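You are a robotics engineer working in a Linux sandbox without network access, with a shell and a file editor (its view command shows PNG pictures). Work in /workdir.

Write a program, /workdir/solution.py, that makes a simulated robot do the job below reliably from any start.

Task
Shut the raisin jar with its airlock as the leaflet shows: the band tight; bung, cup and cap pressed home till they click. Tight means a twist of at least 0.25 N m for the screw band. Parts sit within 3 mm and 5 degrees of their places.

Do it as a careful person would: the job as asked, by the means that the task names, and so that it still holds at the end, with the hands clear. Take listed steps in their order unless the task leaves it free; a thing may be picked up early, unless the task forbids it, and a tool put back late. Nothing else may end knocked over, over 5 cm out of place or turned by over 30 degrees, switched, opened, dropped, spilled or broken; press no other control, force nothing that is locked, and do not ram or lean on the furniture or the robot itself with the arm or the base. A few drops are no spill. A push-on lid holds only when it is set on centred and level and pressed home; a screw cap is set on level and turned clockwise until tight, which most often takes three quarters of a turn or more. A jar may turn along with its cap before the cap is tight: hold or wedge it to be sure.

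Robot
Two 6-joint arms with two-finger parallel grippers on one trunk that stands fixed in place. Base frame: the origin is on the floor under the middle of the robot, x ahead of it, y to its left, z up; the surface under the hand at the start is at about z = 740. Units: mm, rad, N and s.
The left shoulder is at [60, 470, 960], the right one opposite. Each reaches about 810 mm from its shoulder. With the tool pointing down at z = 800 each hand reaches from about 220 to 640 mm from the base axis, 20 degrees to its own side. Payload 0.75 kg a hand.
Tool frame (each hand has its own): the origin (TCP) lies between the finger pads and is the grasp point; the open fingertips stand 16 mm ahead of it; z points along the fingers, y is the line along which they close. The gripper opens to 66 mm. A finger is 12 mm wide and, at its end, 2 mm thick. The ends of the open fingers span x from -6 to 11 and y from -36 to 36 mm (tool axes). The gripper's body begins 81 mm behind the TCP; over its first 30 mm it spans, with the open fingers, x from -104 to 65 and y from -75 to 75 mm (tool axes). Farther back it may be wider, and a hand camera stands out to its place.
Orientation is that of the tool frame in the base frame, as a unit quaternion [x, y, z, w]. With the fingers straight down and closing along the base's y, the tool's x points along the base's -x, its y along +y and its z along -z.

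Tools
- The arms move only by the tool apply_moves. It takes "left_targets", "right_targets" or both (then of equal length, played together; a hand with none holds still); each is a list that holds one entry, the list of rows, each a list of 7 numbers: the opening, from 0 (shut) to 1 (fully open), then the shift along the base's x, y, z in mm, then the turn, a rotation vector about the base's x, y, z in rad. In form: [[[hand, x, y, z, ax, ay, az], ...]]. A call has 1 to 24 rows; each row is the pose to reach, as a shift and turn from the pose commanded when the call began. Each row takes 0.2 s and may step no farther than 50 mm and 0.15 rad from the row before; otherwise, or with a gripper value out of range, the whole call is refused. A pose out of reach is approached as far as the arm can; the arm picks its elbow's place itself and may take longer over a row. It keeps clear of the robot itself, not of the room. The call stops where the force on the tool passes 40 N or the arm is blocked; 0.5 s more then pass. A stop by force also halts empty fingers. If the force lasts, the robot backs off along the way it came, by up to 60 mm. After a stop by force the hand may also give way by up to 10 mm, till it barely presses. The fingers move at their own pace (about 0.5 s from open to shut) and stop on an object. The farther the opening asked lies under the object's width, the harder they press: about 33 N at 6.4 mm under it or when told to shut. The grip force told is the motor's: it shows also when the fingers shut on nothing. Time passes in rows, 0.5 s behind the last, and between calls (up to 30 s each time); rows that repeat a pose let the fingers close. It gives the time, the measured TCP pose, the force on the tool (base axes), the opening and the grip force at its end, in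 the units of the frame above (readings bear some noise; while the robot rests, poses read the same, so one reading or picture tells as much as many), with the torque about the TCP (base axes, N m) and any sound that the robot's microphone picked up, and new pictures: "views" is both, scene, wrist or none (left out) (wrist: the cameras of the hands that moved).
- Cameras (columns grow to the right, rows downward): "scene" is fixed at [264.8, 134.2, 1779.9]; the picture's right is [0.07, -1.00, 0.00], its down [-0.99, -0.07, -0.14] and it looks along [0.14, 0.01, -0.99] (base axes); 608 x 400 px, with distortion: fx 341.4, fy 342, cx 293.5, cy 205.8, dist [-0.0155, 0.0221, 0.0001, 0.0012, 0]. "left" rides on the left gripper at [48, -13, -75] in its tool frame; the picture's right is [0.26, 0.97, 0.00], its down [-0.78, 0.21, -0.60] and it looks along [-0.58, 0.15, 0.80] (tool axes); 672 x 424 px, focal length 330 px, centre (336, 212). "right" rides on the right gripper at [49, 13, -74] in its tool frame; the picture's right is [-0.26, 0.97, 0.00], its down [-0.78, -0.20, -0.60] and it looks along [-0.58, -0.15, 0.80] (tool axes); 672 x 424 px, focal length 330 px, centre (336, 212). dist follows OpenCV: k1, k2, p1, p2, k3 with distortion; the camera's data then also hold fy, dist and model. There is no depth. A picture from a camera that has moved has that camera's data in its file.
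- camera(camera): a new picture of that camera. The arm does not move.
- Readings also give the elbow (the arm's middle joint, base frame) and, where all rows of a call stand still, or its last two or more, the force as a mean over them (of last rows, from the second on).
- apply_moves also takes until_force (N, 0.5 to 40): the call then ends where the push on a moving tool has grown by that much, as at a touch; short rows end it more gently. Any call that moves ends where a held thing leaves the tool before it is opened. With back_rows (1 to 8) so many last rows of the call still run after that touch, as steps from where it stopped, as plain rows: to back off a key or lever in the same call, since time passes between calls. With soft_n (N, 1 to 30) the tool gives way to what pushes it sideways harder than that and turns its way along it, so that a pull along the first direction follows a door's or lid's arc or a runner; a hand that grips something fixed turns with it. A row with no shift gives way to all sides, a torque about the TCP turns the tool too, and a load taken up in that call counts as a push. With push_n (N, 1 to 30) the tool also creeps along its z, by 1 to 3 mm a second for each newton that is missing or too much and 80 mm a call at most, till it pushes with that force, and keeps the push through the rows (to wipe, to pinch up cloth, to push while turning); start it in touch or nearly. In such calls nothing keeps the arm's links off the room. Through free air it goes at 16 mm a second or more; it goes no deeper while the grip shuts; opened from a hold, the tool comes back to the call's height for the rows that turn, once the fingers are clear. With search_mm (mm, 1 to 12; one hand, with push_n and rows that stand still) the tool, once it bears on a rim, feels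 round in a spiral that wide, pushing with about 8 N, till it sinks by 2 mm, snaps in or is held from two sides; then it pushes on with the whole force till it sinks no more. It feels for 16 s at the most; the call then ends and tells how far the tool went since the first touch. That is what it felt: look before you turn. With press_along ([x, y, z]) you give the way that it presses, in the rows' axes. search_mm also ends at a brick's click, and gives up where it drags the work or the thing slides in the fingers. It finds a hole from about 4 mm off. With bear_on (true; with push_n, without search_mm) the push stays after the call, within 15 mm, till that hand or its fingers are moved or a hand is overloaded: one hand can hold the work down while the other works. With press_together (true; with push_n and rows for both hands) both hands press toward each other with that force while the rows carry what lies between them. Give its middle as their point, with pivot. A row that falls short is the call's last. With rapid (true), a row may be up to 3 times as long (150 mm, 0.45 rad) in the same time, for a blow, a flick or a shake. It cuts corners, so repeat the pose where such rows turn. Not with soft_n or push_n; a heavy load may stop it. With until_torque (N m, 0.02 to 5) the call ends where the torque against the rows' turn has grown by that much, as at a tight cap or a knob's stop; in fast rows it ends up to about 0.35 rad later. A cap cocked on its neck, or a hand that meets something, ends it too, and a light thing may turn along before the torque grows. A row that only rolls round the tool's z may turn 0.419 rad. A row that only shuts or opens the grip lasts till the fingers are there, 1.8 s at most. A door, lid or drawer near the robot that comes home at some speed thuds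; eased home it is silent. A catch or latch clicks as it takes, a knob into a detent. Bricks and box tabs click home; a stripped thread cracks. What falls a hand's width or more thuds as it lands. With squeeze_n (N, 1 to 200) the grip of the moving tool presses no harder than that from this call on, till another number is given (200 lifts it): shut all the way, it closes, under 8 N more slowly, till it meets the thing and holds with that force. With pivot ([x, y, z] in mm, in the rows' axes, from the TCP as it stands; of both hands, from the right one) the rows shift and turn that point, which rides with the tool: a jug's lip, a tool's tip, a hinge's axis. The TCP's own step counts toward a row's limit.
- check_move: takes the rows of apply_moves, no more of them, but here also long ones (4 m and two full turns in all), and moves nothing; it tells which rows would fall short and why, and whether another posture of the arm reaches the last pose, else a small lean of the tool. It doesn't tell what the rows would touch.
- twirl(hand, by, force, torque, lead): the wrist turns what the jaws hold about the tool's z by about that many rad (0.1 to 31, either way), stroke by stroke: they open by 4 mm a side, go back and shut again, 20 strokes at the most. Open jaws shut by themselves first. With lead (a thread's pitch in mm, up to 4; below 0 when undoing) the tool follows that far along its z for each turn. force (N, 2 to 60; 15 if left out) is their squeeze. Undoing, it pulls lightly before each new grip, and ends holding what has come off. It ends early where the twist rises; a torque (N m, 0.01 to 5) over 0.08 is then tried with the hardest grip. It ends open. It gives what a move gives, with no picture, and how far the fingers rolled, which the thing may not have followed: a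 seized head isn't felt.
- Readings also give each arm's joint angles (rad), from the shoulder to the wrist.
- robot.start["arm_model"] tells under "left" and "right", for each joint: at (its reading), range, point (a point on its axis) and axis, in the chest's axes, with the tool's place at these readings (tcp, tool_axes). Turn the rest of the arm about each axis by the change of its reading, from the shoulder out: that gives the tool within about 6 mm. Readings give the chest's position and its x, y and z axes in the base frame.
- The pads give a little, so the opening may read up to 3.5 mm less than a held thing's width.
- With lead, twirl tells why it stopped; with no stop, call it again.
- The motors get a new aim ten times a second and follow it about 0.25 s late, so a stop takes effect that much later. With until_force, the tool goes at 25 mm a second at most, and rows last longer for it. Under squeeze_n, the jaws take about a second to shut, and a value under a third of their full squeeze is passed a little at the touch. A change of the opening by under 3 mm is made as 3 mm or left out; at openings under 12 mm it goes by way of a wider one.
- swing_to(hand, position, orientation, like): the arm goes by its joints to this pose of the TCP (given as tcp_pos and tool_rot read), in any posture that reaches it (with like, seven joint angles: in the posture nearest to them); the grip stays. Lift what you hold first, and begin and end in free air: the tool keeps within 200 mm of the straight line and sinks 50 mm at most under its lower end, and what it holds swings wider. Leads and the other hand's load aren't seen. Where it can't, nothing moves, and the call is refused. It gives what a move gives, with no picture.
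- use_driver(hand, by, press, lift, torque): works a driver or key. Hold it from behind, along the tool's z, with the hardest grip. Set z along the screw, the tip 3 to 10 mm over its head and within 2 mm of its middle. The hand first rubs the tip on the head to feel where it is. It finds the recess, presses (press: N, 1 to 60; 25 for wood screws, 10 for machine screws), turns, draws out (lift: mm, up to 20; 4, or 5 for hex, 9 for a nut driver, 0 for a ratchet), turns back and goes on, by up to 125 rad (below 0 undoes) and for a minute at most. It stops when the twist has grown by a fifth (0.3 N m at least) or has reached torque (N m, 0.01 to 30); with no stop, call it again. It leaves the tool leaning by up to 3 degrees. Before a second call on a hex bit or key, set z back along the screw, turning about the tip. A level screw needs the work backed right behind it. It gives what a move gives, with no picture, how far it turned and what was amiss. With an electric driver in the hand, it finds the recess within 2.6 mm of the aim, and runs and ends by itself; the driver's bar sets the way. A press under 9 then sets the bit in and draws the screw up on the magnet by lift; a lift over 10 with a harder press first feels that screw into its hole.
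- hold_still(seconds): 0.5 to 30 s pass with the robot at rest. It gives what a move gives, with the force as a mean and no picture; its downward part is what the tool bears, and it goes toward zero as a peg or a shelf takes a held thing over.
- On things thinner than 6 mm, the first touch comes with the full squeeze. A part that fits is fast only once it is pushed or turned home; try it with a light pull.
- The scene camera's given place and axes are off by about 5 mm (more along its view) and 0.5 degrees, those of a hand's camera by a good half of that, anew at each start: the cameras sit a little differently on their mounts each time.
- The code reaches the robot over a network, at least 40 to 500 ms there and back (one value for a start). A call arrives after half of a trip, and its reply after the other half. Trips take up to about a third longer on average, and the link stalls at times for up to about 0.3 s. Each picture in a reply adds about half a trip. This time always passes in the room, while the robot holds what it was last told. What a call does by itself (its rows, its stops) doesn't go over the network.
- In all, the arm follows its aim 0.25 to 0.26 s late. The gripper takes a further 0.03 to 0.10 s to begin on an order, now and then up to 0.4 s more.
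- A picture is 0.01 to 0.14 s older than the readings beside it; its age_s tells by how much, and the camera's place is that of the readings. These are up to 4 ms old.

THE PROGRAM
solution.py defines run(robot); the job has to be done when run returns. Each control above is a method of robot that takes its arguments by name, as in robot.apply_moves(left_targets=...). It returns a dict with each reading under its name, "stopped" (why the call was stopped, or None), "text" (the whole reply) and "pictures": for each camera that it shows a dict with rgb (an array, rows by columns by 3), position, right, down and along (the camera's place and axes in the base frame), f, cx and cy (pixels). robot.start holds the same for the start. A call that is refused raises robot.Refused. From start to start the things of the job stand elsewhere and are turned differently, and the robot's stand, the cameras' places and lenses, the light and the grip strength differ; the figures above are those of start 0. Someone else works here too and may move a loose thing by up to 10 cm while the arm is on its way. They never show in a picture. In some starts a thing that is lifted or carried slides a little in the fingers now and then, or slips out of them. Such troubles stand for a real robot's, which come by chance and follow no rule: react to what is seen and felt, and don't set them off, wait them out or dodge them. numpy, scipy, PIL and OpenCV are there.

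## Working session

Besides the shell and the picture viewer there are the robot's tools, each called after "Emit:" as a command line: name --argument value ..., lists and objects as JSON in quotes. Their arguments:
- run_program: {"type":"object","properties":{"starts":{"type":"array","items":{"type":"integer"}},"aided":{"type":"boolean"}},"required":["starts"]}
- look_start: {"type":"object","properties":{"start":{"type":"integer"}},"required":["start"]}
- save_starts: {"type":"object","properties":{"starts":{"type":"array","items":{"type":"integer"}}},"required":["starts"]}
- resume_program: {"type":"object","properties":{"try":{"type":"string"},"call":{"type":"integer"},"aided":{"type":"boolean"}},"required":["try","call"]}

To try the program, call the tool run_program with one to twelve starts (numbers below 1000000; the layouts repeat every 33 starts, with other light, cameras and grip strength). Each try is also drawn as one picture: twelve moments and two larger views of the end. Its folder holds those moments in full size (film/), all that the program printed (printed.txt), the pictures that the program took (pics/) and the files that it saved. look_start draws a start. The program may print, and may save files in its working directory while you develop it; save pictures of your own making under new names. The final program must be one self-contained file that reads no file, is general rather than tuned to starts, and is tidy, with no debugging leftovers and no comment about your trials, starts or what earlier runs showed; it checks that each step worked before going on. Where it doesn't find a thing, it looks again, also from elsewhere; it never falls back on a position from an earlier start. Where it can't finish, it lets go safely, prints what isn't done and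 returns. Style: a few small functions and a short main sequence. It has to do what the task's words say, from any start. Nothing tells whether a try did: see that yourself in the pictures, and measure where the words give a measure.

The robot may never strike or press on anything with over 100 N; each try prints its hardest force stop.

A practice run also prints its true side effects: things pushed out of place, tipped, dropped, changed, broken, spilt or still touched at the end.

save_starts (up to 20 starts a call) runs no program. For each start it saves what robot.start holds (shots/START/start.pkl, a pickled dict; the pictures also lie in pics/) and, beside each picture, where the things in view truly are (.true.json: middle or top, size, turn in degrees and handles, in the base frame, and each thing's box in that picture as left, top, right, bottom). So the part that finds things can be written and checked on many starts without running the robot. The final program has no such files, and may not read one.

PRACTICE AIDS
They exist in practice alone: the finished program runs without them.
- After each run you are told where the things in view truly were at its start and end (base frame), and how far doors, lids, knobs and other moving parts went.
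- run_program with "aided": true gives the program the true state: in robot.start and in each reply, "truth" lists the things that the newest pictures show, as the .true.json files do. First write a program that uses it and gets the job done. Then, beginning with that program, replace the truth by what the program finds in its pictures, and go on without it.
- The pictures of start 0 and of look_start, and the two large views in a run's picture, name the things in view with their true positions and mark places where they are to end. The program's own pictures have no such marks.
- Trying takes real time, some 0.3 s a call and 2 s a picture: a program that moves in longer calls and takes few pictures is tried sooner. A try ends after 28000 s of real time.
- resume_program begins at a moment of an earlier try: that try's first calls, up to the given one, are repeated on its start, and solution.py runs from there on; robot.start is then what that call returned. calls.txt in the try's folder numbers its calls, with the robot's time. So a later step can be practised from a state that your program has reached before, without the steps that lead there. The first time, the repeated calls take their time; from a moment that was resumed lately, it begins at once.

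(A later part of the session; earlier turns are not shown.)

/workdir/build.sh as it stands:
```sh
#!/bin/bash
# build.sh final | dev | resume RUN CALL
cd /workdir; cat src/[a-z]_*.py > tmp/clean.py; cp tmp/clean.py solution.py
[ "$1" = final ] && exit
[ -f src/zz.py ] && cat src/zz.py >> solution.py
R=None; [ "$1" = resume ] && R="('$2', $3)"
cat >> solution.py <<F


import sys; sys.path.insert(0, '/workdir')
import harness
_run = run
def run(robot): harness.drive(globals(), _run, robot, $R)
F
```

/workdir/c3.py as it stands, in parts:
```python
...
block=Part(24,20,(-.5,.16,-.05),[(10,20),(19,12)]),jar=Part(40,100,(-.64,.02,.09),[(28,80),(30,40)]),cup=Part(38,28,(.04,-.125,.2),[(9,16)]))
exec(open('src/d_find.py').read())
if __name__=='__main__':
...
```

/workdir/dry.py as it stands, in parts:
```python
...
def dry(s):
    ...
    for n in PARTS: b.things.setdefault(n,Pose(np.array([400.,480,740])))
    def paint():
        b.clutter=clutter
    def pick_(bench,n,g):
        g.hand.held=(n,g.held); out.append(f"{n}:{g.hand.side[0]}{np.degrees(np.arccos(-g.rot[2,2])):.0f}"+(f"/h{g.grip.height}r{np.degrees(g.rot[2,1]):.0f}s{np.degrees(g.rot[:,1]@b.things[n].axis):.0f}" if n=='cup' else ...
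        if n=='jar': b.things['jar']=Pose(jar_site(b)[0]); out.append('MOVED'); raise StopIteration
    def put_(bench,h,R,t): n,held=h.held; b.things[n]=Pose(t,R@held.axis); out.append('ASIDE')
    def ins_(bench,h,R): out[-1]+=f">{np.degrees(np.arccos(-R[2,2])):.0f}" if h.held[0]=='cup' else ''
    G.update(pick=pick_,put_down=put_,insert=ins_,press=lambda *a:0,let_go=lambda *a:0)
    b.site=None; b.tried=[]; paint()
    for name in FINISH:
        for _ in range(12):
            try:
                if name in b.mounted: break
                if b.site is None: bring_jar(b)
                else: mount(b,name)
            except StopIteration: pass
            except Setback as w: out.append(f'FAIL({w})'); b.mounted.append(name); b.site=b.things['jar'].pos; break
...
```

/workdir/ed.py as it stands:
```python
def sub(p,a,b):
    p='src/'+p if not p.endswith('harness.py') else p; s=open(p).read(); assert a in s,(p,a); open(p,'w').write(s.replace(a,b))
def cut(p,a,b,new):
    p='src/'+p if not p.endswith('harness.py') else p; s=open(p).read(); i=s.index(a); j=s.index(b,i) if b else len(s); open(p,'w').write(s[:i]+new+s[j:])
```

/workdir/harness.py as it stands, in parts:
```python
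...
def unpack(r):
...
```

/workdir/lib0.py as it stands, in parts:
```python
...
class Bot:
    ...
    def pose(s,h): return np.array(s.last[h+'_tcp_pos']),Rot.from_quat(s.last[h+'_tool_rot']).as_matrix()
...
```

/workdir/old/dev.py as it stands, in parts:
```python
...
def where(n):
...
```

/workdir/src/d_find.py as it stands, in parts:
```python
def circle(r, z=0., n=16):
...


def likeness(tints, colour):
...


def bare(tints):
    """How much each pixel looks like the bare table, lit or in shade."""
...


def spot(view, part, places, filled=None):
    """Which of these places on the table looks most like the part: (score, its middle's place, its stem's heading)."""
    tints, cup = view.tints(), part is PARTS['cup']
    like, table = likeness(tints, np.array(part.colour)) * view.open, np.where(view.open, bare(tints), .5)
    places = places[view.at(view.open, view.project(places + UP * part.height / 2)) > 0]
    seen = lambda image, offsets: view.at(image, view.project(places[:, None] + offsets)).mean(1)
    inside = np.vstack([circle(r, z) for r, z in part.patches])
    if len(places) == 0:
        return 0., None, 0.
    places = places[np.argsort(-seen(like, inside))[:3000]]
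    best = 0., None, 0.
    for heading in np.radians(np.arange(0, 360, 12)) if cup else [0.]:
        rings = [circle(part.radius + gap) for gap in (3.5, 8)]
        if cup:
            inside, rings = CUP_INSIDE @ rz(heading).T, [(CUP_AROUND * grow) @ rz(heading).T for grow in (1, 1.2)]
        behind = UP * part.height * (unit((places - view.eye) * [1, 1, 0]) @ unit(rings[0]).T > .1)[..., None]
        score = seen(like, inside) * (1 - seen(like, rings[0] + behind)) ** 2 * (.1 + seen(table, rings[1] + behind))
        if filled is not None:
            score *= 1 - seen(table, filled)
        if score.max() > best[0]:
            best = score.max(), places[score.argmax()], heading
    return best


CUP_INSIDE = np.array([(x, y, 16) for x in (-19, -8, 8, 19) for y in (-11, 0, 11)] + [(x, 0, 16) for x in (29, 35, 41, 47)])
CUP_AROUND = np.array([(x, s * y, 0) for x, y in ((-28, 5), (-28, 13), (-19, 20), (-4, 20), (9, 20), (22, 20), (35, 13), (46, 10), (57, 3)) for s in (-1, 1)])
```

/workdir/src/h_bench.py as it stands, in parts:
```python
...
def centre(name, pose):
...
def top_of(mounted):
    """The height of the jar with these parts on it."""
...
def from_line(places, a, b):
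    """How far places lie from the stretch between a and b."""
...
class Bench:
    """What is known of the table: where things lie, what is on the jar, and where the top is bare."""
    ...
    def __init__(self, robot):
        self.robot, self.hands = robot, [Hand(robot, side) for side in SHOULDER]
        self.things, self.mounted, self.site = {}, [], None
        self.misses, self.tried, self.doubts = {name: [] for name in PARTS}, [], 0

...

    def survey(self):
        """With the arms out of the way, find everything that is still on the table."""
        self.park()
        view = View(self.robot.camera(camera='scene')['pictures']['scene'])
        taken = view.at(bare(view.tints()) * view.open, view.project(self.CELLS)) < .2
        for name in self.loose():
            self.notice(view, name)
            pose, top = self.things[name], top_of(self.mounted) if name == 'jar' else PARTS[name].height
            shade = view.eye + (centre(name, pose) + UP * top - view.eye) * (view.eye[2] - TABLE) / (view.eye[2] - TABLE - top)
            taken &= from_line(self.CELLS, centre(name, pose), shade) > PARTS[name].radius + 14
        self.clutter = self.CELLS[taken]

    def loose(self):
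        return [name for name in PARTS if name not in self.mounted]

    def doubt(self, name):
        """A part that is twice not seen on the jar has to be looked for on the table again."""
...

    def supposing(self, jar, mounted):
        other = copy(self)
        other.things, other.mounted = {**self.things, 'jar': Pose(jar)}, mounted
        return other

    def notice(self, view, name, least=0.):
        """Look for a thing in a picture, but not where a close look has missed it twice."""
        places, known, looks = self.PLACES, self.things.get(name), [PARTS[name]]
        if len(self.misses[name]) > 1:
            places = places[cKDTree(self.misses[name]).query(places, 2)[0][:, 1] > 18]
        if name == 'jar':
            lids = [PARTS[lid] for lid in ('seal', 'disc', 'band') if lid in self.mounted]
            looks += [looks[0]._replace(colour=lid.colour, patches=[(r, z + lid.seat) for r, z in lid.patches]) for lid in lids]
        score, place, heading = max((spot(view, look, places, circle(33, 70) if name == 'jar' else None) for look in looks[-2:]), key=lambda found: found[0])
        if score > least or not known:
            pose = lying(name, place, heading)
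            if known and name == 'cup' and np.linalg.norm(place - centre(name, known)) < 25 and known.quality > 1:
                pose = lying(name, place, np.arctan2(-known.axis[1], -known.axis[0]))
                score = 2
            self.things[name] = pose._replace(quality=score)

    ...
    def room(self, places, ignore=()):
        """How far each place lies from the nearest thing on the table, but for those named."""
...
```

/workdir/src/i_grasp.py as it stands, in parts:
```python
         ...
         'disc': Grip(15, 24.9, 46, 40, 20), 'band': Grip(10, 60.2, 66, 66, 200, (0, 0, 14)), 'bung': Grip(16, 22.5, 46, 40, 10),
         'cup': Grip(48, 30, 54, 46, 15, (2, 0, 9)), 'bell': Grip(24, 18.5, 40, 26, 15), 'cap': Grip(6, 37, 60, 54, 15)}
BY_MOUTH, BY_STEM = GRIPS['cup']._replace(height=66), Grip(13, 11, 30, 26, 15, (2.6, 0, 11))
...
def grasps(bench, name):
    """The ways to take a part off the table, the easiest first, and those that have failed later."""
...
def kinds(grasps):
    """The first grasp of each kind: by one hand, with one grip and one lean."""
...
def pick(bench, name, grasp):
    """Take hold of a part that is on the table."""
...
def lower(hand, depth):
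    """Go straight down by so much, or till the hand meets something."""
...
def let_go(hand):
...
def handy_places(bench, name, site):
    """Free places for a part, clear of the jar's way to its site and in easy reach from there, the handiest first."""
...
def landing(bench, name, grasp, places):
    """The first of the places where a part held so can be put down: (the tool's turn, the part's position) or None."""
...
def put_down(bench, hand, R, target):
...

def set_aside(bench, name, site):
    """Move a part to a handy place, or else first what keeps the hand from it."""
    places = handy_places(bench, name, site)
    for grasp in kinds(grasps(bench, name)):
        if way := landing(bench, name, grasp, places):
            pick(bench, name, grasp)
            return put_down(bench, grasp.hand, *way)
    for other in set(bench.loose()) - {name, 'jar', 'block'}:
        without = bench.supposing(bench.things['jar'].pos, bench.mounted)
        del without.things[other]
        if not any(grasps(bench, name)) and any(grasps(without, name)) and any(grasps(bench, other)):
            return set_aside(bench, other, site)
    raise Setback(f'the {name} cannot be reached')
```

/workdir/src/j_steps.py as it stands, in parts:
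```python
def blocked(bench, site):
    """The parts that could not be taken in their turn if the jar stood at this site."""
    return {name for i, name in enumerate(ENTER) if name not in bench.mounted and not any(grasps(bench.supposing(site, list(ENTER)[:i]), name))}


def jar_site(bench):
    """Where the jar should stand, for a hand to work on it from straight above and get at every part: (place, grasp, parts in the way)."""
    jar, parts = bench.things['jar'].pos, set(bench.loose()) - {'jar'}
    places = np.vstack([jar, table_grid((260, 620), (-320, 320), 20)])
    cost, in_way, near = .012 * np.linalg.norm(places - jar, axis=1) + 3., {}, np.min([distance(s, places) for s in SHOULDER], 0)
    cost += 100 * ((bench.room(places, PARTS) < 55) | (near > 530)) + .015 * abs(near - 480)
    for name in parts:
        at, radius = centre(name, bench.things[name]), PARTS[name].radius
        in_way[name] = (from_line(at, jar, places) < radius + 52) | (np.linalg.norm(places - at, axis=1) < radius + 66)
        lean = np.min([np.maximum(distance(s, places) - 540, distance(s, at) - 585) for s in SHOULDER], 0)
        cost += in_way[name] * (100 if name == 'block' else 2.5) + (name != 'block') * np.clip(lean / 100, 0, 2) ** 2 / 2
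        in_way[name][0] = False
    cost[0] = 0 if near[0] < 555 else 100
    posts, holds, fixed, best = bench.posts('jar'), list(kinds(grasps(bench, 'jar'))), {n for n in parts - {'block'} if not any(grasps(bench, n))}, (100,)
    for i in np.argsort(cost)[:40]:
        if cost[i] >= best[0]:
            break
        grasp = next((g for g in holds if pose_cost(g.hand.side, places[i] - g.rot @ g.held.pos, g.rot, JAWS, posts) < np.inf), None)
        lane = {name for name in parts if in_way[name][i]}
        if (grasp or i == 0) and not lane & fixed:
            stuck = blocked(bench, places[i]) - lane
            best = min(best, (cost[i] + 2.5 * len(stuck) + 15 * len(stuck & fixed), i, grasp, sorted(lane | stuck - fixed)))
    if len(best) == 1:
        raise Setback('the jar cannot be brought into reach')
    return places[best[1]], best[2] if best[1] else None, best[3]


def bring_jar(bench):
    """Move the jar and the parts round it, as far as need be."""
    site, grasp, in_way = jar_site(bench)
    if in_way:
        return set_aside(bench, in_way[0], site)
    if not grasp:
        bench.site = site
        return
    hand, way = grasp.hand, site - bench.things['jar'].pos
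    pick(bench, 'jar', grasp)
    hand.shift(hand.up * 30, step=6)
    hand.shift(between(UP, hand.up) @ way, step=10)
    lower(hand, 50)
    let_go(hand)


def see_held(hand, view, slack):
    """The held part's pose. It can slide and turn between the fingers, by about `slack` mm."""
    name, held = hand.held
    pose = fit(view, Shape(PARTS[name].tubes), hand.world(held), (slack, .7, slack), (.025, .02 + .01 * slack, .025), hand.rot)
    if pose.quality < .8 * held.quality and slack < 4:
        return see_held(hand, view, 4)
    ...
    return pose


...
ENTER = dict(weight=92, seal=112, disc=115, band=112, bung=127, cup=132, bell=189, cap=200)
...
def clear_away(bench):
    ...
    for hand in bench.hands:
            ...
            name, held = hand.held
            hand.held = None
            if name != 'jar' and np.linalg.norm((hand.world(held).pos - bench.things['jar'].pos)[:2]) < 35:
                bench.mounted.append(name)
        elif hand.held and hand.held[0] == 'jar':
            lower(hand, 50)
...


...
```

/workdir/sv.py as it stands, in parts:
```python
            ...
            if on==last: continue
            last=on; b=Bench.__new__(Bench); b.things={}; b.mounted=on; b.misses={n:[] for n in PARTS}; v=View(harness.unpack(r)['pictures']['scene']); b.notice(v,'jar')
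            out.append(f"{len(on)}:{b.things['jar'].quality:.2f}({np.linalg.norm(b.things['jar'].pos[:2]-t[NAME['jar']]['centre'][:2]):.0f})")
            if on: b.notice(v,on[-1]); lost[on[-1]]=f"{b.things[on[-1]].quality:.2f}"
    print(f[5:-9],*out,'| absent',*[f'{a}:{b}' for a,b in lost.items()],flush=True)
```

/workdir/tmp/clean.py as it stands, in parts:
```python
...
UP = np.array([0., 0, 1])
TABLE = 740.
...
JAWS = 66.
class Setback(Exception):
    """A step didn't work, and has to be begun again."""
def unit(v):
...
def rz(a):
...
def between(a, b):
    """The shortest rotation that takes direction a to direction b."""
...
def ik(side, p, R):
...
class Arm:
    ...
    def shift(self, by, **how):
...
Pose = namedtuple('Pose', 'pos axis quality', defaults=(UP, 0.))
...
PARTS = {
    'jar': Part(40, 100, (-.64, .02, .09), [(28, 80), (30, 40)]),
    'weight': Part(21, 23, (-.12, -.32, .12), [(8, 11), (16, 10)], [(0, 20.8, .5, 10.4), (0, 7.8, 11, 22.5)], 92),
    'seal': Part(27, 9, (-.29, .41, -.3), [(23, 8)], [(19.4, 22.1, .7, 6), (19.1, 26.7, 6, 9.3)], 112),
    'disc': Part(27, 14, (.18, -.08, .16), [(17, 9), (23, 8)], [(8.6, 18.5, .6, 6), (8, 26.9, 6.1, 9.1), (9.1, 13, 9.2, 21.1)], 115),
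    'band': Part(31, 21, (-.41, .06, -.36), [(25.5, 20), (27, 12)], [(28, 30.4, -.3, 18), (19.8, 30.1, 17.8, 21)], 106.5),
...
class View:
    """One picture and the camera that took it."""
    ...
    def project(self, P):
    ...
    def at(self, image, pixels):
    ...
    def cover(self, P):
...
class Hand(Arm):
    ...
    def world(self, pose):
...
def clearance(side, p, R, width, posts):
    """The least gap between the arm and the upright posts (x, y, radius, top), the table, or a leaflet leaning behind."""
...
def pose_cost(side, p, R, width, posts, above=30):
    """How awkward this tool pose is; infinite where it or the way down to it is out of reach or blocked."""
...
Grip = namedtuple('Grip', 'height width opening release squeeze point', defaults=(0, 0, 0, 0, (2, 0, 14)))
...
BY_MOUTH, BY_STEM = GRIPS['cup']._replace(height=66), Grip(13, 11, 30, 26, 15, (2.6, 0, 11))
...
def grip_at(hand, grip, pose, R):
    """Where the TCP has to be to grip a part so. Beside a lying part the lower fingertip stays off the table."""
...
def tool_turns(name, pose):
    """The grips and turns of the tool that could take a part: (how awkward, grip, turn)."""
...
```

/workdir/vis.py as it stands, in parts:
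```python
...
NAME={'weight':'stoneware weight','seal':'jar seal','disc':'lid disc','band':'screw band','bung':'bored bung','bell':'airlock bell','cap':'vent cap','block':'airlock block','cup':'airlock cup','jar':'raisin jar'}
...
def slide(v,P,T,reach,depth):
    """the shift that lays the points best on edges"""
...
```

```bash
cd /workdir; cat >> t16.py <<'E'
print('with block')
posts=np.array([[590,-70,24,760.]])
for g in (BY_STEM, Grip(9,8,22,20,15,(2.6,0,12))):
  out=[]
  for aw,g0,R in tool_turns('cup',pose):
    if g0 is BY_STEM:
        p=grip_at(h,g,pose,R); q=ik('right',p,R); cl=clearance('right',p,R,g.opening,posts)
        if q[2]>.3 and cl>0: out.append((q[1],g.height,q[2],q[3],q[4],q[5],cl,np.degrees(np.arcsin(R[2,1])),R[:,2]@pose.axis,R[:,1]@pose.axis,p[2]))
  for o in sorted(out)[:8]: print(np.array(o))
E
python3 t16.py | sed -n '/with block/,$p'
```

```text
with block
[  1.41  13.     0.55   0.77   0.48  -2.72   1.6  -49.2   -0.13   0.26 765.87]
[  1.43  13.     0.46   0.27   0.54  -2.22   1.44 -41.2   -0.     0.26 765.69]
[  1.43  13.     0.44   0.27   0.54  -1.69   2.25 -41.2   -0.    -0.26 766.61]
[  1.43  13.     0.44   0.28   0.55   1.43   2.12  41.2    0.     0.26 765.69]
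[  1.44  13.     0.42  -0.05   0.56   1.76   0.87  41.2    0.13   0.26 765.73]
[  1.44  13.     0.43   0.28   0.55   0.92   1.01  41.2    0.    -0.26 766.61]
[  1.44  13.     0.41  -0.06   0.56  -1.37   0.33 -41.2    0.13  -0.26 766.11]
[  1.46  13.     0.4    0.56   0.61  -1.97   3.96 -41.2   -0.13  -0.26 766.86]
[  1.42   9.     0.47   0.27   0.53  -1.95   0.38 -42.97  -0.    -0.   764.78]
[  1.42   9.     0.46   0.27   0.53  -1.69   1.85 -41.2   -0.    -0.26 765.24]
[  1.43   9.     0.46   0.28   0.53   1.44   3.39  41.2    0.     0.26 764.32]
[  1.43   9.     0.44  -0.06   0.55   1.77   1.68  41.2    0.13   0.26 764.8 ]
[  1.43   9.     0.45   0.28   0.54   1.18   0.38  42.97   0.     0.   764.78]
[  1.43   9.     0.45   0.27   0.54   0.92   2.27  41.2    0.    -0.26 765.24]
[  1.43   9.     0.43  -0.07   0.55  -1.36   1.76 -41.2    0.13  -0.26 765.17]
[  1.45   9.     0.42   0.57   0.59  -1.98   4.22 -41.2   -0.13  -0.26 765.12]
```

```bash
cd /workdir; python3 - <<'E'
from ed import *
cut('d_find.py','def spot(','CUP_INSIDE = ','''def spot(view, part, places, weights, filled=None):
    """Which of these places on the table looks most like the part: (score, its middle's place, its stem's heading)."""
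    tints, cup = view.tints(), part is PARTS['cup']
    like, table = likeness(tints, np.array(part.colour)) * view.open, np.where(view.open, bare(tints), .5)
    seen = lambda image, offsets: view.at(image, view.project(places[:, None] + offsets)).mean(1)
    inside, best = np.vstack([circle(r, z) for r, z in part.patches]), (0., places[0], 0.)
    weights = weights * seen(view.open, [UP * part.height / 2])
    likely = np.argsort(-seen(like, inside) * weights)[:3000]
    places, weights = places[likely], weights[likely]
    if filled is not None:
        weights = weights * (1 - seen(table, filled))
    for heading in np.radians(np.arange(0, 360, 12)) if cup else [0.]:
        rings = [circle(part.radius + gap) for gap in (3.5, 8)]
        if cup:
            inside, rings = CUP_INSIDE @ rz(heading).T, [(CUP_AROUND * grow) @ rz(heading).T for grow in (1, 1.2)]
        behind = UP * part.height * (unit((places - view.eye) * [1, 1, 0]) @ unit(rings[0]).T > .1)[..., None]
        score = weights * seen(like, inside) * (1 - seen(like, rings[0] + behind)) ** 2 * (.1 + seen(table, rings[1] + behind))
        if score.max() > best[0]:
            best = score.max(), places[score.argmax()], heading
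    return best


''')
cut('h_bench.py','    def survey(self):','    def loose','''    def survey(self):
        """Find everything that is still on the table. What else is seen there is clutter."""
        view = View(self.robot.camera(camera='scene')['pictures']['scene'])
        taken = view.at(bare(view.tints()) * view.open, view.project(self.CELLS)) < .2
        for name in self.loose():
            self.notice(view, name)
            pose, top = self.things[name], top_of(self.mounted) if name == 'jar' else PARTS[name].height
            shade = view.eye + (centre(name, pose) + UP * top - view.eye) * (view.eye[2] - TABLE) / (view.eye[2] - TABLE - top)
            taken &= from_line(self.CELLS, centre(name, pose), shade) > PARTS[name].radius + 14
            if name == 'jar':
                view.cover(pose.pos + np.vstack([circle(26, 40), circle(28, 100), circle(14, top)]))
        self.clutter = self.CELLS[taken]
        if self.free is None:
            self.free = cKDTree(self.clutter).query(self.PLACES)[0] > 8

''')
cut('h_bench.py','    def supposing(','        if score > least','''    def supposing(self, mounted, **places):
        other = copy(self)
        other.things, other.mounted = {**self.things, **{name: Pose(place) for name, place in places.items()}}, mounted
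        return other

    def notice(self, view, name, least=0.):
        """Look for a thing in a picture: rather near where it was than among the clutter, and not where a close look has missed it twice."""
        known, looks, weights = self.things.get(name), [PARTS[name]], np.ones(len(self.PLACES))
        if self.free is not None:
            weights = np.where(self.free, 1, .4) * np.where(np.linalg.norm(self.PLACES - centre(name, known), axis=1) < 130, 1, .6)
        if len(self.misses[name]) > 1:
            weights *= cKDTree(self.misses[name]).query(self.PLACES, 2)[0][:, 1] > 18
        if name == 'jar':
            lids = [PARTS[lid] for lid in ('seal', 'disc', 'band') if lid in self.mounted]
            looks += [looks[0]._replace(colour=lid.colour, patches=[(r, z + lid.seat) for r, z in lid.patches]) for lid in lids]
        finds = [spot(view, look, self.PLACES, weights, circle(33, 70) if name == 'jar' else None) for look in looks[-2:]]
        score, place, heading = max(finds, key=lambda find: find[0])
''')
sub('h_bench.py',"self.things, self.mounted, self.site = {}, [], None","self.things, self.mounted, self.site, self.free, self.nudged = {}, [], None, None, False")
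sub('i_grasp.py',"'cap': Grip(6, 37, 60, 54, 15)}","'cap': Grip(6, 37, 60, 54, 15),\n         'block': Grip(13, 47.5, 66, 60, 20)}")
cut('i_grasp.py',"def set_aside(",None,'''def slide(bench, name, grasp, place):
    """Move a thing to a place without turning it."""
    hand, way = grasp.hand, place - bench.things[name].pos
    pick(bench, name, grasp)
    hand.shift(hand.up * 30, step=6)
    hand.shift(between(UP, hand.up) @ way, step=10)
    lower(hand, 50)
    bench.things[name] = Pose(place)
    let_go(hand)


def hold_for(bench, name, place, holds):
    """The first of these grasps by which a thing can be slid to the place, or None."""
    return next((g for g in holds if pose_cost(g.hand.side, place - g.rot @ g.held.pos, g.rot, JAWS, bench.posts(name)) < np.inf), None)


def make_way(bench, name, site):
    """Move what keeps the hands from a part. The block may only go a little way, and only once."""
    for other in set(bench.loose()) - {name, 'jar', 'block'}:
        if any(grasps(bench.supposing(bench.mounted, **{other: np.zeros(3)}), name)) and any(grasps(bench, other)):
            return set_aside(bench, other, site)
    places, holds = bench.things['block'].pos + circle(38, n=8), list(kinds(grasps(bench, 'block')))
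    for place in [] if bench.nudged else places[bench.room(places, ['block']) > 32]:
        if (grasp := hold_for(bench, 'block', place, holds)) and any(grasps(bench.supposing(bench.mounted, block=place), name)):
            slide(bench, 'block', grasp, place)
            bench.nudged = True
            return
    raise Setback(f'the {name} cannot be reached')


def set_aside(bench, name, site):
    """Move a part to a handy place."""
    places = handy_places(bench, name, site)
    if not any(grasps(bench, name)):
        return make_way(bench, name, site)
    for grasp in kinds(grasps(bench, name)):
        if way := landing(bench, name, grasp, places):
            pick(bench, name, grasp)
            return put_down(bench, grasp.hand, *way)
    raise Setback(f'there is no place for the {name}')
''')
sub('j_steps.py',"bench.supposing(site, list(ENTER)[:i])","bench.supposing(list(ENTER)[:i], jar=site)")
sub('j_steps.py',"posts, holds, fixed, best = bench.posts('jar'), list(","holds, fixed, best = list(")
sub('j_steps.py',"next((g for g in holds if pose_cost(g.hand.side, places[i] - g.rot @ g.held.pos, g.rot, JAWS, posts) < np.inf), None)","hold_for(bench, 'jar', places[i], holds)")
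cut('j_steps.py',"    if in_way:\n        return set_aside","def see_held","""    if in_way:
        set_aside(bench, in_way[0], site)
    elif grasp:
        slide(bench, 'jar', grasp, site)
    else:
        bench.site = site


""")
sub('j_steps.py',"""            hand.held = None
            if name != 'jar' and np.linalg.norm((hand.world(held).pos - bench.things['jar'].pos)[:2]) < 35:
                bench.mounted.append(name)
        elif hand.held and hand.held[0] == 'jar':""","""            hand.held, bench.things[name] = None, Pose(centre(name, hand.world(held)))
            if name != 'jar' and np.linalg.norm(bench.things[name].pos - bench.things['jar'].pos) < 35:
                bench.mounted.append(name)
        elif hand.held and hand.held[0] in ('jar', 'block'):""")
s=open('dry.py').read()
s=s.replace("        if n=='jar': b.things['jar']=Pose(jar_site(b)[0]); out.append('MOVED'); raise StopIteration\n","    def slide_(bench,n,g,p): pick_(bench,n,g); b.things[n]=Pose(p); out.append('MOVED')\n").replace("G.update(pick=pick_,","G.update(slide=slide_,pick=pick_,").replace("b.site=None;","b.site=None; b.nudged=False;")
open('dry.py','w').write(s)
s=open('sv.py').read()
i=s.index("            last=on;"); j=s.index("    print(f[5")
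s=s[:i]+'''            last=on; b.mounted=on; b.robot=type('R',(),{'camera':lambda s,camera:harness.unpack(r)})(); b.survey()
            out.append(f"{len(on)}:{b.things['jar'].quality:.2f}({np.linalg.norm(b.things['jar'].pos[:2]-t[NAME['jar']]['centre'][:2]):.0f})")
            if on:
                b.mounted=on[:-1]; keep=dict(b.things); b.things[on[-1]]=b.things['jar']; b.survey(); lost[on[-1]]=f"{b.things[on[-1]].quality:.2f}"; b.things=keep
'''+s[j:]
s=s.replace("lost={}","lost={}; b=Bench.__new__(Bench); b.things={}; b.free=None; b.misses={n:[] for n in PARTS}")
open('sv.py','w').write(s)
E
./build.sh dev; (timeout 500 python3 dry.py 31 4 8 > tmp/d0.txt 2>&1 & timeout 550 python3 sv.py 024; wait); cat tmp/d0.txt
```

```text
024_start0 0:0.53(18) 1:0.18(12) 2:0.48(12) 3:0.83(12) 4:0.73(12) 5:0.63(12) | absent weight:0.01 seal:0.01 disc:0.15 band:0.18 bung:0.07
024_start101 0:0.58(17) 1:0.39(13) | absent weight:0.02
024_start130 0:0.37(14) 1:0.25(8) 2:0.48(4) 3:0.60(4) 4:0.45(2) 5:0.38(4) | absent weight:0.01 seal:0.02 disc:0.15 band:0.12 bung:0.09
024_start3 0:0.47(15) 1:0.35(10) 2:0.74(10) 3:0.87(9) 4:0.84(9) 5:0.83(9) 6:0.54(9) 7:0.51(9) 8:0.40(9) | absent weight:0.02 seal:0.01 disc:0.09 band:0.41 bung:0.07 cup:0.13 bell:0.04 cap:0.05
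024_start5 0:0.51(1) 1:0.19(4) 2:0.64(8) 3:0.77(5) 4:0.41(4) 5:0.35(4) | absent weight:0.01 seal:0.01 disc:0.19 band:0.13 bung:0.04
024_start6 0:0.57(8) 1:0.46(7) 2:0.91(4) 3:0.94(4) 4:0.86(4) 5:0.83(2) 6:0.62(2) 7:0.60(2) 8:0.39(2) | absent weight:0.02 seal:0.01 disc:0.16 band:0.30 bung:0.04 cup:0.11 bell:0.04 cap:0.05
31 jar:l0 MOVED weight:l16 seal:l32 disc:l16 band:l24 bung:l0 block:r32 MOVED cup:r52/h13r-45s-0 ASIDE cup:l9/h48r-9s0>90 bell:r0 ASIDE bell:l0 cap:l0 18s
4 jar:l32 MOVED weight:l0 seal:l16 disc:l24 band:l0 bung:l0 cup:l26/h48r-25s-0>90 bell:l16 cap:r0 ASIDE cap:l0 6s
8 disc:l8 ASIDE jar:l24 MOVED weight:l39 ASIDE weight:l0 seal:l0 disc:l0 band:r24 bung:l24 cup:l18/h48r-9s-0>106 bell:r32 cap:r32 2s
```

```bash
cd /workdir; python3 - <<'E'
from ed import *
sub('h_bench.py',"circle(28, 100), circle(14, top)","circle(28, 130), circle(14, top)")
sub('h_bench.py',"for lid in ('seal', 'disc', 'band') if","for lid in ('weight', 'seal', 'disc', 'band') if")
E
./build.sh dev; timeout 550 python3 sv.py 024
```

```text
024_start0 0:0.53(18) 1:0.49(14) 2:0.48(12) 3:0.83(12) 4:0.73(12) 5:0.63(12) | absent weight:0.01 seal:0.01 disc:0.19 band:0.18 bung:0.07
024_start101 0:0.58(17) 1:0.83(14) | absent weight:0.02
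024_start130 0:0.37(14) 1:0.60(8) 2:0.48(4) 3:0.60(4) 4:0.45(2) 5:0.38(4) | absent weight:0.01 seal:0.02 disc:0.17 band:0.12 bung:0.09
024_start3 0:0.47(15) 1:0.72(6) 2:0.74(10) 3:0.87(9) 4:0.84(9) 5:0.83(9) 6:0.54(9) 7:0.51(9) 8:0.40(9) | absent weight:0.02 seal:0.01 disc:0.47 band:0.41 bung:0.07 cup:0.13 bell:0.04 cap:0.05
024_start5 0:0.51(1) 1:0.43(2) 2:0.64(8) 3:0.77(5) 4:0.41(4) 5:0.35(4) | absent weight:0.01 seal:0.01 disc:0.26 band:0.13 bung:0.04
024_start6 0:0.57(8) 1:0.93(4) 2:0.91(4) 3:0.94(4) 4:0.86(4) 5:0.83(2) 6:0.62(2) 7:0.60(2) 8:0.39(2) | absent weight:0.02 seal:0.01 disc:0.32 band:0.30 bung:0.04 cup:0.11 bell:0.04 cap:0.05
```

```bash
cd /workdir; python3 - <<'E'
from ed import *
sub('h_bench.py',"""        if len(self.misses[name]) > 1:
            weights *=""","""            for other in set(self.loose()) - {name}:
                weights[np.linalg.norm(self.PLACES - centre(other, self.things[other]), axis=1) < 18] *= .5
        if len(self.misses[name]) > 1:
            weights *=""")
E
./build.sh dev; timeout 550 python3 sv.py 024_start3 024_start6; cat > sm.py <<'E'
"""sm.py RUNPREFIX : one line per try"""
import sys,glob,re
SEAT=dict(weight=832,seal=852,disc=855,band=846,bung=867,cup=871,bell=913,cap=938)
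for f in sum((sorted(glob.glob(f'runs/{a}*/out.txt')) for a in sys.argv[1:]),[]):
    L=open(f).read().splitlines(); end=L[-1]; P={m[0]:tuple(map(float,m[1:])) for m in re.findall(r'<(\w+) (-?\d+),(-?\d+) z(-?\d+)-(-?\d+) yaw-?\d+ tilt(\d+)>',end)}
    bad=[f"{n}({P[n][2]:.0f},t{P[n][4]:.0f})" if n in P else n for n,z in SEAT.items() if n not in P or abs(P[n][2]-z)>1.5 or P[n][4]>4]
    t=[m for l in L for m in re.findall(r' t(\d+)\.\d',l)]
    print(f[5:-8],'OK' if not bad else 'BAD '+' '.join(bad[:3]),f"t{t[-1] if t else ''}",'snaps',sum('snap' in l for l in L),'strokes',sum('stroke ->' in l for l in L),'|',' ; '.join(re.sub(r'\] SETBACK (the |stopped in row \d+ )?',' ',l)[1:48] for l in L if 'SETBACK' in l or 'Error' in l)[:330])
E
python3 sm.py 024
```

```text
024_start3 0:0.47(15) 1:0.72(6) 2:0.74(10) 3:0.87(9) 4:0.84(9) 5:0.83(9) 6:0.54(9) 7:0.51(9) 8:0.40(9) | absent weight:0.02 seal:0.04 disc:0.47 band:0.41 bung:0.07 cup:0.11 bell:0.04 cap:0.41
024_start6 0:0.57(8) 1:0.93(4) 2:0.91(4) 3:0.94(4) 4:0.86(4) 5:0.83(2) 6:0.62(2) 7:0.60(2) 8:0.39(2) | absent weight:0.02 seal:0.01 disc:0.32 band:0.30 bung:0.04 cup:0.11 bell:0.04 cap:0.05
024_start0 BAD cup(740,t90) bell(740,t0) cap(740,t0) t861 snaps 1 strokes 5 | 436 fingers met something by the cup ; 450 fingers met something by the cup ; 464 fingers met something by the cup ; 478 fingers met something by the cup
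024_start101 BAD seal(740,t0) disc(740,t0) band(740,t0) t72 snaps 0 strokes 0 | 45 left arm was stopped on its way ; 51 weight cannot be reached ; 52 weight cannot be reached ; 53 weight cannot be reached
024_start130 BAD cup(740,t90) bell(740,t0) cap(740,t0) t730 snaps 1 strokes 5 | 156 disc is not where it seemed to be ; 407 fingers missed the cup ; 421 fingers met something by the cup ; 440 fingers met something by the cup ; 454 fingers met something by the cup
024_start3 OK t924 snaps 3 strokes 5 | 331 cup lies another way
024_start5 BAD cup(740,t90) bell(740,t0) cap(740,t0) t865 snaps 1 strokes 6 | 80 jar is not where it was ; 128 seal is not to be seen on the jar ; 406 right arm was stopped on its way ; 408 right arm was stopped on its way
024_start6 OK t981 snaps 3 strokes 6 | 58 seal is no longer there ; 386 fingers met something by the cup ; 534 cap does not click ; 560 cap does not click ; 584 cap does not click ; 608 cap does not click
```

Emit:
run_program --starts '[34,35,37,40,41,42,44,45,46,47,48,64]' --aided true

```text
start 34: the program ran to its end; ended at 955 s after 540 calls; force stops 0; side effects: none; picture: runs/025_start34/film.png
truly, at the start (base frame, mm): raisin jar middle [585.0, 163.0, 799.0], turned 63.0 degrees; stoneware weight middle [478.0, 309.0, 752.0], turned 176.0 degrees; jar seal middle [434.0, 158.0, 745.0], turned 51.0 degrees; lid disc middle [505.0, 49.0, 750.0], turned -147.0 degrees; airlock bell middle [413.0, -129.0, 755.0], turned 106.0 degrees; screw band middle [309.0, 139.0, 750.0], turned 61.0 degrees; bored bung middle [299.0, -38.0, 749.0], turned -37.0 degrees; airlock cup middle [563.0, -126.0, 756.0], turned -179.0 degrees; vent cap middle [379.0, 36.0, 746.0], turned -100.0 degrees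; airlock block middle [540.0, -70.0, 750.0], turned -90.0 degrees; dried starter pack middle [335.0, 375.0, 748.0], turned -4.0 degrees; salt pack middle [445.0, 375.0, 748.0], turned 5.0 degrees
truly, at the end (base frame, mm): raisin jar middle [522.0, 204.0, 799.0], turned 12.0 degrees; lid disc middle [523.0, 203.0, 866.0], turned 171.0 degrees; airlock bell middle [413.0, -129.0, 755.0], turned 106.0 degrees; screw band middle [522.0, 204.0, 857.0], turned -166.0 degrees; bored bung middle [523.0, 203.0, 876.0], turned 0.0 degrees; airlock cup middle [246.0, -42.0, 756.0], turned 149.0 degrees; vent cap middle [379.0, 36.0, 746.0], turned -100.0 degrees; brown mailer right front ear middle [320.0, 558.0, 741.0], turned to -0.0 degrees (shut 90.0, open 0.0); brown mailer right outer wall middle [401.0, 546.0, 741.0], turned to -0.0 degrees (shut 90.0, open 0.0); brown mailer right wall top middle [401.0, 512.0, 741.0], turned to -0.0 degrees (shut 90.0, open 0.0); brown mailer front wall middle [319.0, 670.0, 741.0], turned to 0.0 degrees (shut 90.0, open 0.0); brown mailer right inner wall middle [401.0, 479.0, 741.0], turned to -0.0 degrees (shut 90.0, open 0.0); brown mailer middle [401.0, 670.0, 741.0], turned -90.0 degrees; dried starter pack middle [335.0, 375.0, 748.0], turned -4.0 degrees; brown mailer right back ear middle [481.0, 558.0, 741.0], turned to 0.0 degrees (shut 90.0, open 0.0); mill deck middle [490.0, -492.0, 758.0], turned -90.0 degrees
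truly, parts that move: brown mailer right front ear turns from 90 (shut) to 0 (open) degrees: -0 at the start, -0 to -0 on the way, -0 at the end; brown mailer right outer wall turns from 90 (shut) to 0 (open) degrees: -0 at the start, -0 to -0 on the way, -0 at the end; brown mailer right wall top turns from 90 (shut) to 0 (open) degrees: -0 at the start, -0 to -0 on the way, -0 at the end; brown mailer front wall turns from 90 (shut) to 0 (open) degrees: 0 at the start, 0 to 0 on the way, 0 at the end; brown mailer right inner wall turns from 90 (shut) to 0 (open) degrees: -0 at the start, -0 to -0 on the way, -0 at the end; brown mailer right back ear turns from 90 (shut) to 0 (open) degrees: 0 at the start, 0 to 0 on the way, 0 at the end; brown mailer back wall turns from 90 (shut) to 0 (open) degrees: -0 at the start, -0 to -0 on the way, -0 at the end
the jar is not where it seemed to be
the fingers met something by the cup
it found no way there; nothing moved
it found no way there; nothing moved
it found no way there; nothing moved
it found no way there; nothing moved
it found no way there; nothing moved
it found no way there; nothing moved
it found no way there; nothing moved
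Not done: cup, bell, cap

start 35: the program ran to its end; ended at 892 s after 512 calls; force stops 0; side effects: none; picture: runs/025_start35/film.png
truly, at the start (base frame, mm): raisin jar middle [455.0, 49.0, 799.0], turned 17.0 degrees; stoneware weight middle [374.0, 202.0, 752.0], turned 44.0 degrees; jar seal middle [525.0, 245.0, 745.0], turned -23.0 degrees; lid disc middle [617.0, 178.0, 750.0], turned 139.0 degrees; airlock bell middle [371.0, -181.0, 755.0], turned 8.0 degrees; screw band middle [404.0, -58.0, 750.0], turned 69.0 degrees; bored bung middle [566.0, 102.0, 749.0], turned -102.0 degrees; airlock cup middle [636.0, 29.0, 756.0], turned 159.0 degrees; vent cap middle [503.0, -73.0, 746.0], turned 44.0 degrees; dried starter pack middle [385.0, 325.0, 748.0], turned -4.0 degrees; salt pack middle [495.0, 325.0, 748.0], turned 5.0 degrees; airlock block middle [590.0, -120.0, 750.0], turned -90.0 degrees; brown mailer right inner wall middle [451.0, 429.0, 741.0], turned to -0.0 degrees (shut 90.0, open 0.0); malt tin middle [595.0, 330.0, 748.0], turned -90.0 degrees; brown mailer right wall top middle [451.0, 462.0, 741.0], turned to -0.0 degrees (shut 90.0, open 0.0)
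truly, at the end (base frame, mm): raisin jar middle [321.0, 79.0, 799.0], turned -61.0 degrees; lid disc middle [322.0, 79.0, 866.0], turned 30.0 degrees; screw band middle [321.0, 79.0, 857.0], turned -179.0 degrees; bored bung middle [322.0, 79.0, 876.0], turned -134.0 degrees; airlock cup middle [322.0, 79.0, 909.0], turned -150.0 degrees; vent cap middle [322.0, 79.0, 944.0], turned 61.0 degrees; brown mailer right outer wall middle [451.0, 496.0, 741.0], turned to -0.0 degrees (shut 90.0, open 0.0); brown mailer right wall top middle [451.0, 462.0, 741.0], turned to -0.0 degrees (shut 90.0, open 0.0); brown mailer right inner wall middle [451.0, 429.0, 741.0], turned to -0.0 degrees (shut 90.0, open 0.0); mill deck middle [540.0, -542.0, 758.0], turned -90.0 degrees; brown mailer right back ear middle [531.0, 508.0, 741.0], turned to 0.0 degrees (shut 90.0, open 0.0); dried starter pack middle [385.0, 325.0, 748.0], turned -4.0 degrees; brown mailer back wall middle [533.0, 620.0, 741.0], turned to -0.0 degrees (shut 90.0, open 0.0); salt pack middle [495.0, 325.0, 748.0], turned 5.0 degrees; brown mailer right lid wing middle [613.0, 516.0, 741.0], turned to 0.0 degrees (shut 90.0, open 0.0); brown mailer lid middle [613.0, 620.0, 741.0], turned to -0.0 degrees (shut 90.0, open 0.0)
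truly, parts that move: brown mailer right inner wall turns from 90 (shut) to 0 (open) degrees: -0 at the start, -0 to -0 on the way, -0 at the end; brown mailer right wall top turns from 90 (shut) to 0 (open) degrees: -0 at the start, -0 to -0 on the way, -0 at the end; brown mailer right front ear turns from 90 (shut) to 0 (open) degrees: -0 at the start, -0 to -0 on the way, -0 at the end; brown mailer front wall turns from 90 (shut) to 0 (open) degrees: 0 at the start, 0 to 0 on the way, 0 at the end; brown mailer right outer wall turns from 90 (shut) to 0 (open) degrees: -0 at the start, -0 to -0 on the way, -0 at the end; brown mailer right back ear turns from 90 (shut) to 0 (open) degrees: 0 at the start, 0 to 0 on the way, 0 at the end; brown mailer left front ear turns from 90 (shut) to 0 (open) degrees: -0 at the start, -0 to -0 on the way, -0 at the end; brown mailer back wall turns from 90 (shut) to 0 (open) degrees: -0 at the start, -0 to -0 on the way, -0 at the end
the fingers met something by the cup

start 37: the program ran to its end; ended at 1284 s after 775 calls; force stops 3, the hardest at 42 N; side effects: none; picture: runs/025_start37/film.png
truly, at the start (base frame, mm): raisin jar middle [566.0, 27.0, 799.0], turned -55.0 degrees; stoneware weight middle [424.0, 40.0, 752.0], turned -6.0 degrees; jar seal middle [413.0, -56.0, 745.0], turned -77.0 degrees; lid disc middle [353.0, 129.0, 750.0], turned 27.0 degrees; airlock bell middle [584.0, 160.0, 755.0], turned 15.0 degrees; screw band middle [308.0, -60.0, 750.0], turned -29.0 degrees; bored bung middle [296.0, 47.0, 749.0], turned -32.0 degrees; airlock cup middle [308.0, -139.0, 756.0], turned -5.0 degrees; vent cap middle [469.0, -128.0, 746.0], turned 75.0 degrees; airlock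 block middle [540.0, -70.0, 750.0], turned -90.0 degrees; dried starter pack middle [335.0, 375.0, 748.0], turned -4.0 degrees; salt pack middle [445.0, 375.0, 748.0], turned 5.0 degrees; malt tin middle [545.0, 380.0, 748.0], turned -90.0 degrees
truly, at the end (base frame, mm): raisin jar middle [426.0, 246.0, 799.0], turned 14.0 degrees; stoneware weight middle [426.0, 247.0, 844.0], turned 77.0 degrees; jar seal middle [426.0, 246.0, 857.0], turned -7.0 degrees; lid disc middle [494.0, 275.0, 750.0], turned 42.0 degrees; airlock bell middle [584.0, 160.0, 755.0], turned 15.0 degrees; screw band middle [426.0, 246.0, 854.0], turned 18.0 degrees; bored bung middle [425.0, 253.0, 865.0], turned -13.0 degrees; airlock cup middle [308.0, -139.0, 756.0], turned -5.0 degrees; vent cap middle [469.0, -128.0, 746.0], turned 75.0 degrees; brown mailer right front ear middle [320.0, 558.0, 741.0], turned to -0.0 degrees (shut 90.0, open 0.0); brown mailer right outer wall middle [401.0, 546.0, 741.0], turned to -0.0 degrees (shut 90.0, open 0.0); brown mailer right wall top middle [401.0, 512.0, 741.0], turned to -0.0 degrees (shut 90.0, open 0.0); brown mailer front wall middle [319.0, 670.0, 741.0], turned to 0.0 degrees (shut 90.0, open 0.0); brown mailer right inner wall middle [401.0, 479.0, 741.0], turned to -0.0 degrees (shut 90.0, open 0.0); brown mailer middle [401.0, 670.0, 741.0], turned -90.0 degrees; mill deck middle [490.0, -493.0, 758.0], turned -90.0 degrees
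truly, parts that move: brown mailer right front ear turns from 90 (shut) to 0 (open) degrees: -0 at the start, -0 to -0 on the way, -0 at the end; brown mailer right outer wall turns from 90 (shut) to 0 (open) degrees: -0 at the start, -0 to -0 on the way, -0 at the end; brown mailer right wall top turns from 90 (shut) to 0 (open) degrees: -0 at the start, -0 to -0 on the way, -0 at the end; brown mailer front wall turns from 90 (shut) to 0 (open) degrees: 0 at the start, 0 to 0 on the way, 0 at the end; brown mailer right inner wall turns from 90 (shut) to 0 (open) degrees: -0 at the start, -0 to -0 on the way, -0 at the end; brown mailer right back ear turns from 90 (shut) to 0 (open) degrees: 0 at the start, 0 to 0 on the way, 0 at the end
the fingers met something by the band
the band is no longer there
the fingers met something by the band
the bung does not click
stopped in row 2 (left hand): the force on the tool passed its limit at 42 N (the readings are from after the stop)
stopped in row 2 (left hand): the force on the tool passed its limit at 40 N (the readings are from after the stop)
the bung does not click
the bung does not click
the bung does not click
stopped in row 2 (left hand): the force on the tool passed its limit at 40 N (the readings are from after the stop)
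the bung is not to be seen on the jar
Not done: bung, cup, bell, cap

start 40: the program ran to its end; ended at 789 s after 445 calls; force stops 0; side effects: none; picture: runs/025_start40/film.png
truly, at the start (base frame, mm): raisin jar middle [474.0, 148.0, 799.0], turned 118.0 degrees; stoneware weight middle [534.0, 252.0, 752.0], turned -168.0 degrees; jar seal middle [611.0, 64.0, 745.0], turned -64.0 degrees; lid disc middle [356.0, 164.0, 750.0], turned 67.0 degrees; airlock bell middle [598.0, 272.0, 755.0], turned 4.0 degrees; screw band middle [500.0, -85.0, 750.0], turned 61.0 degrees; bored bung middle [423.0, -82.0, 749.0], turned -41.0 degrees; airlock cup middle [335.0, -7.0, 756.0], turned 169.0 degrees; vent cap middle [351.0, -74.0, 746.0], turned -89.0 degrees; dried starter pack middle [385.0, 325.0, 748.0], turned -4.0 degrees; salt pack middle [495.0, 325.0, 748.0], turned 5.0 degrees; airlock block middle [590.0, -120.0, 750.0], turned -90.0 degrees
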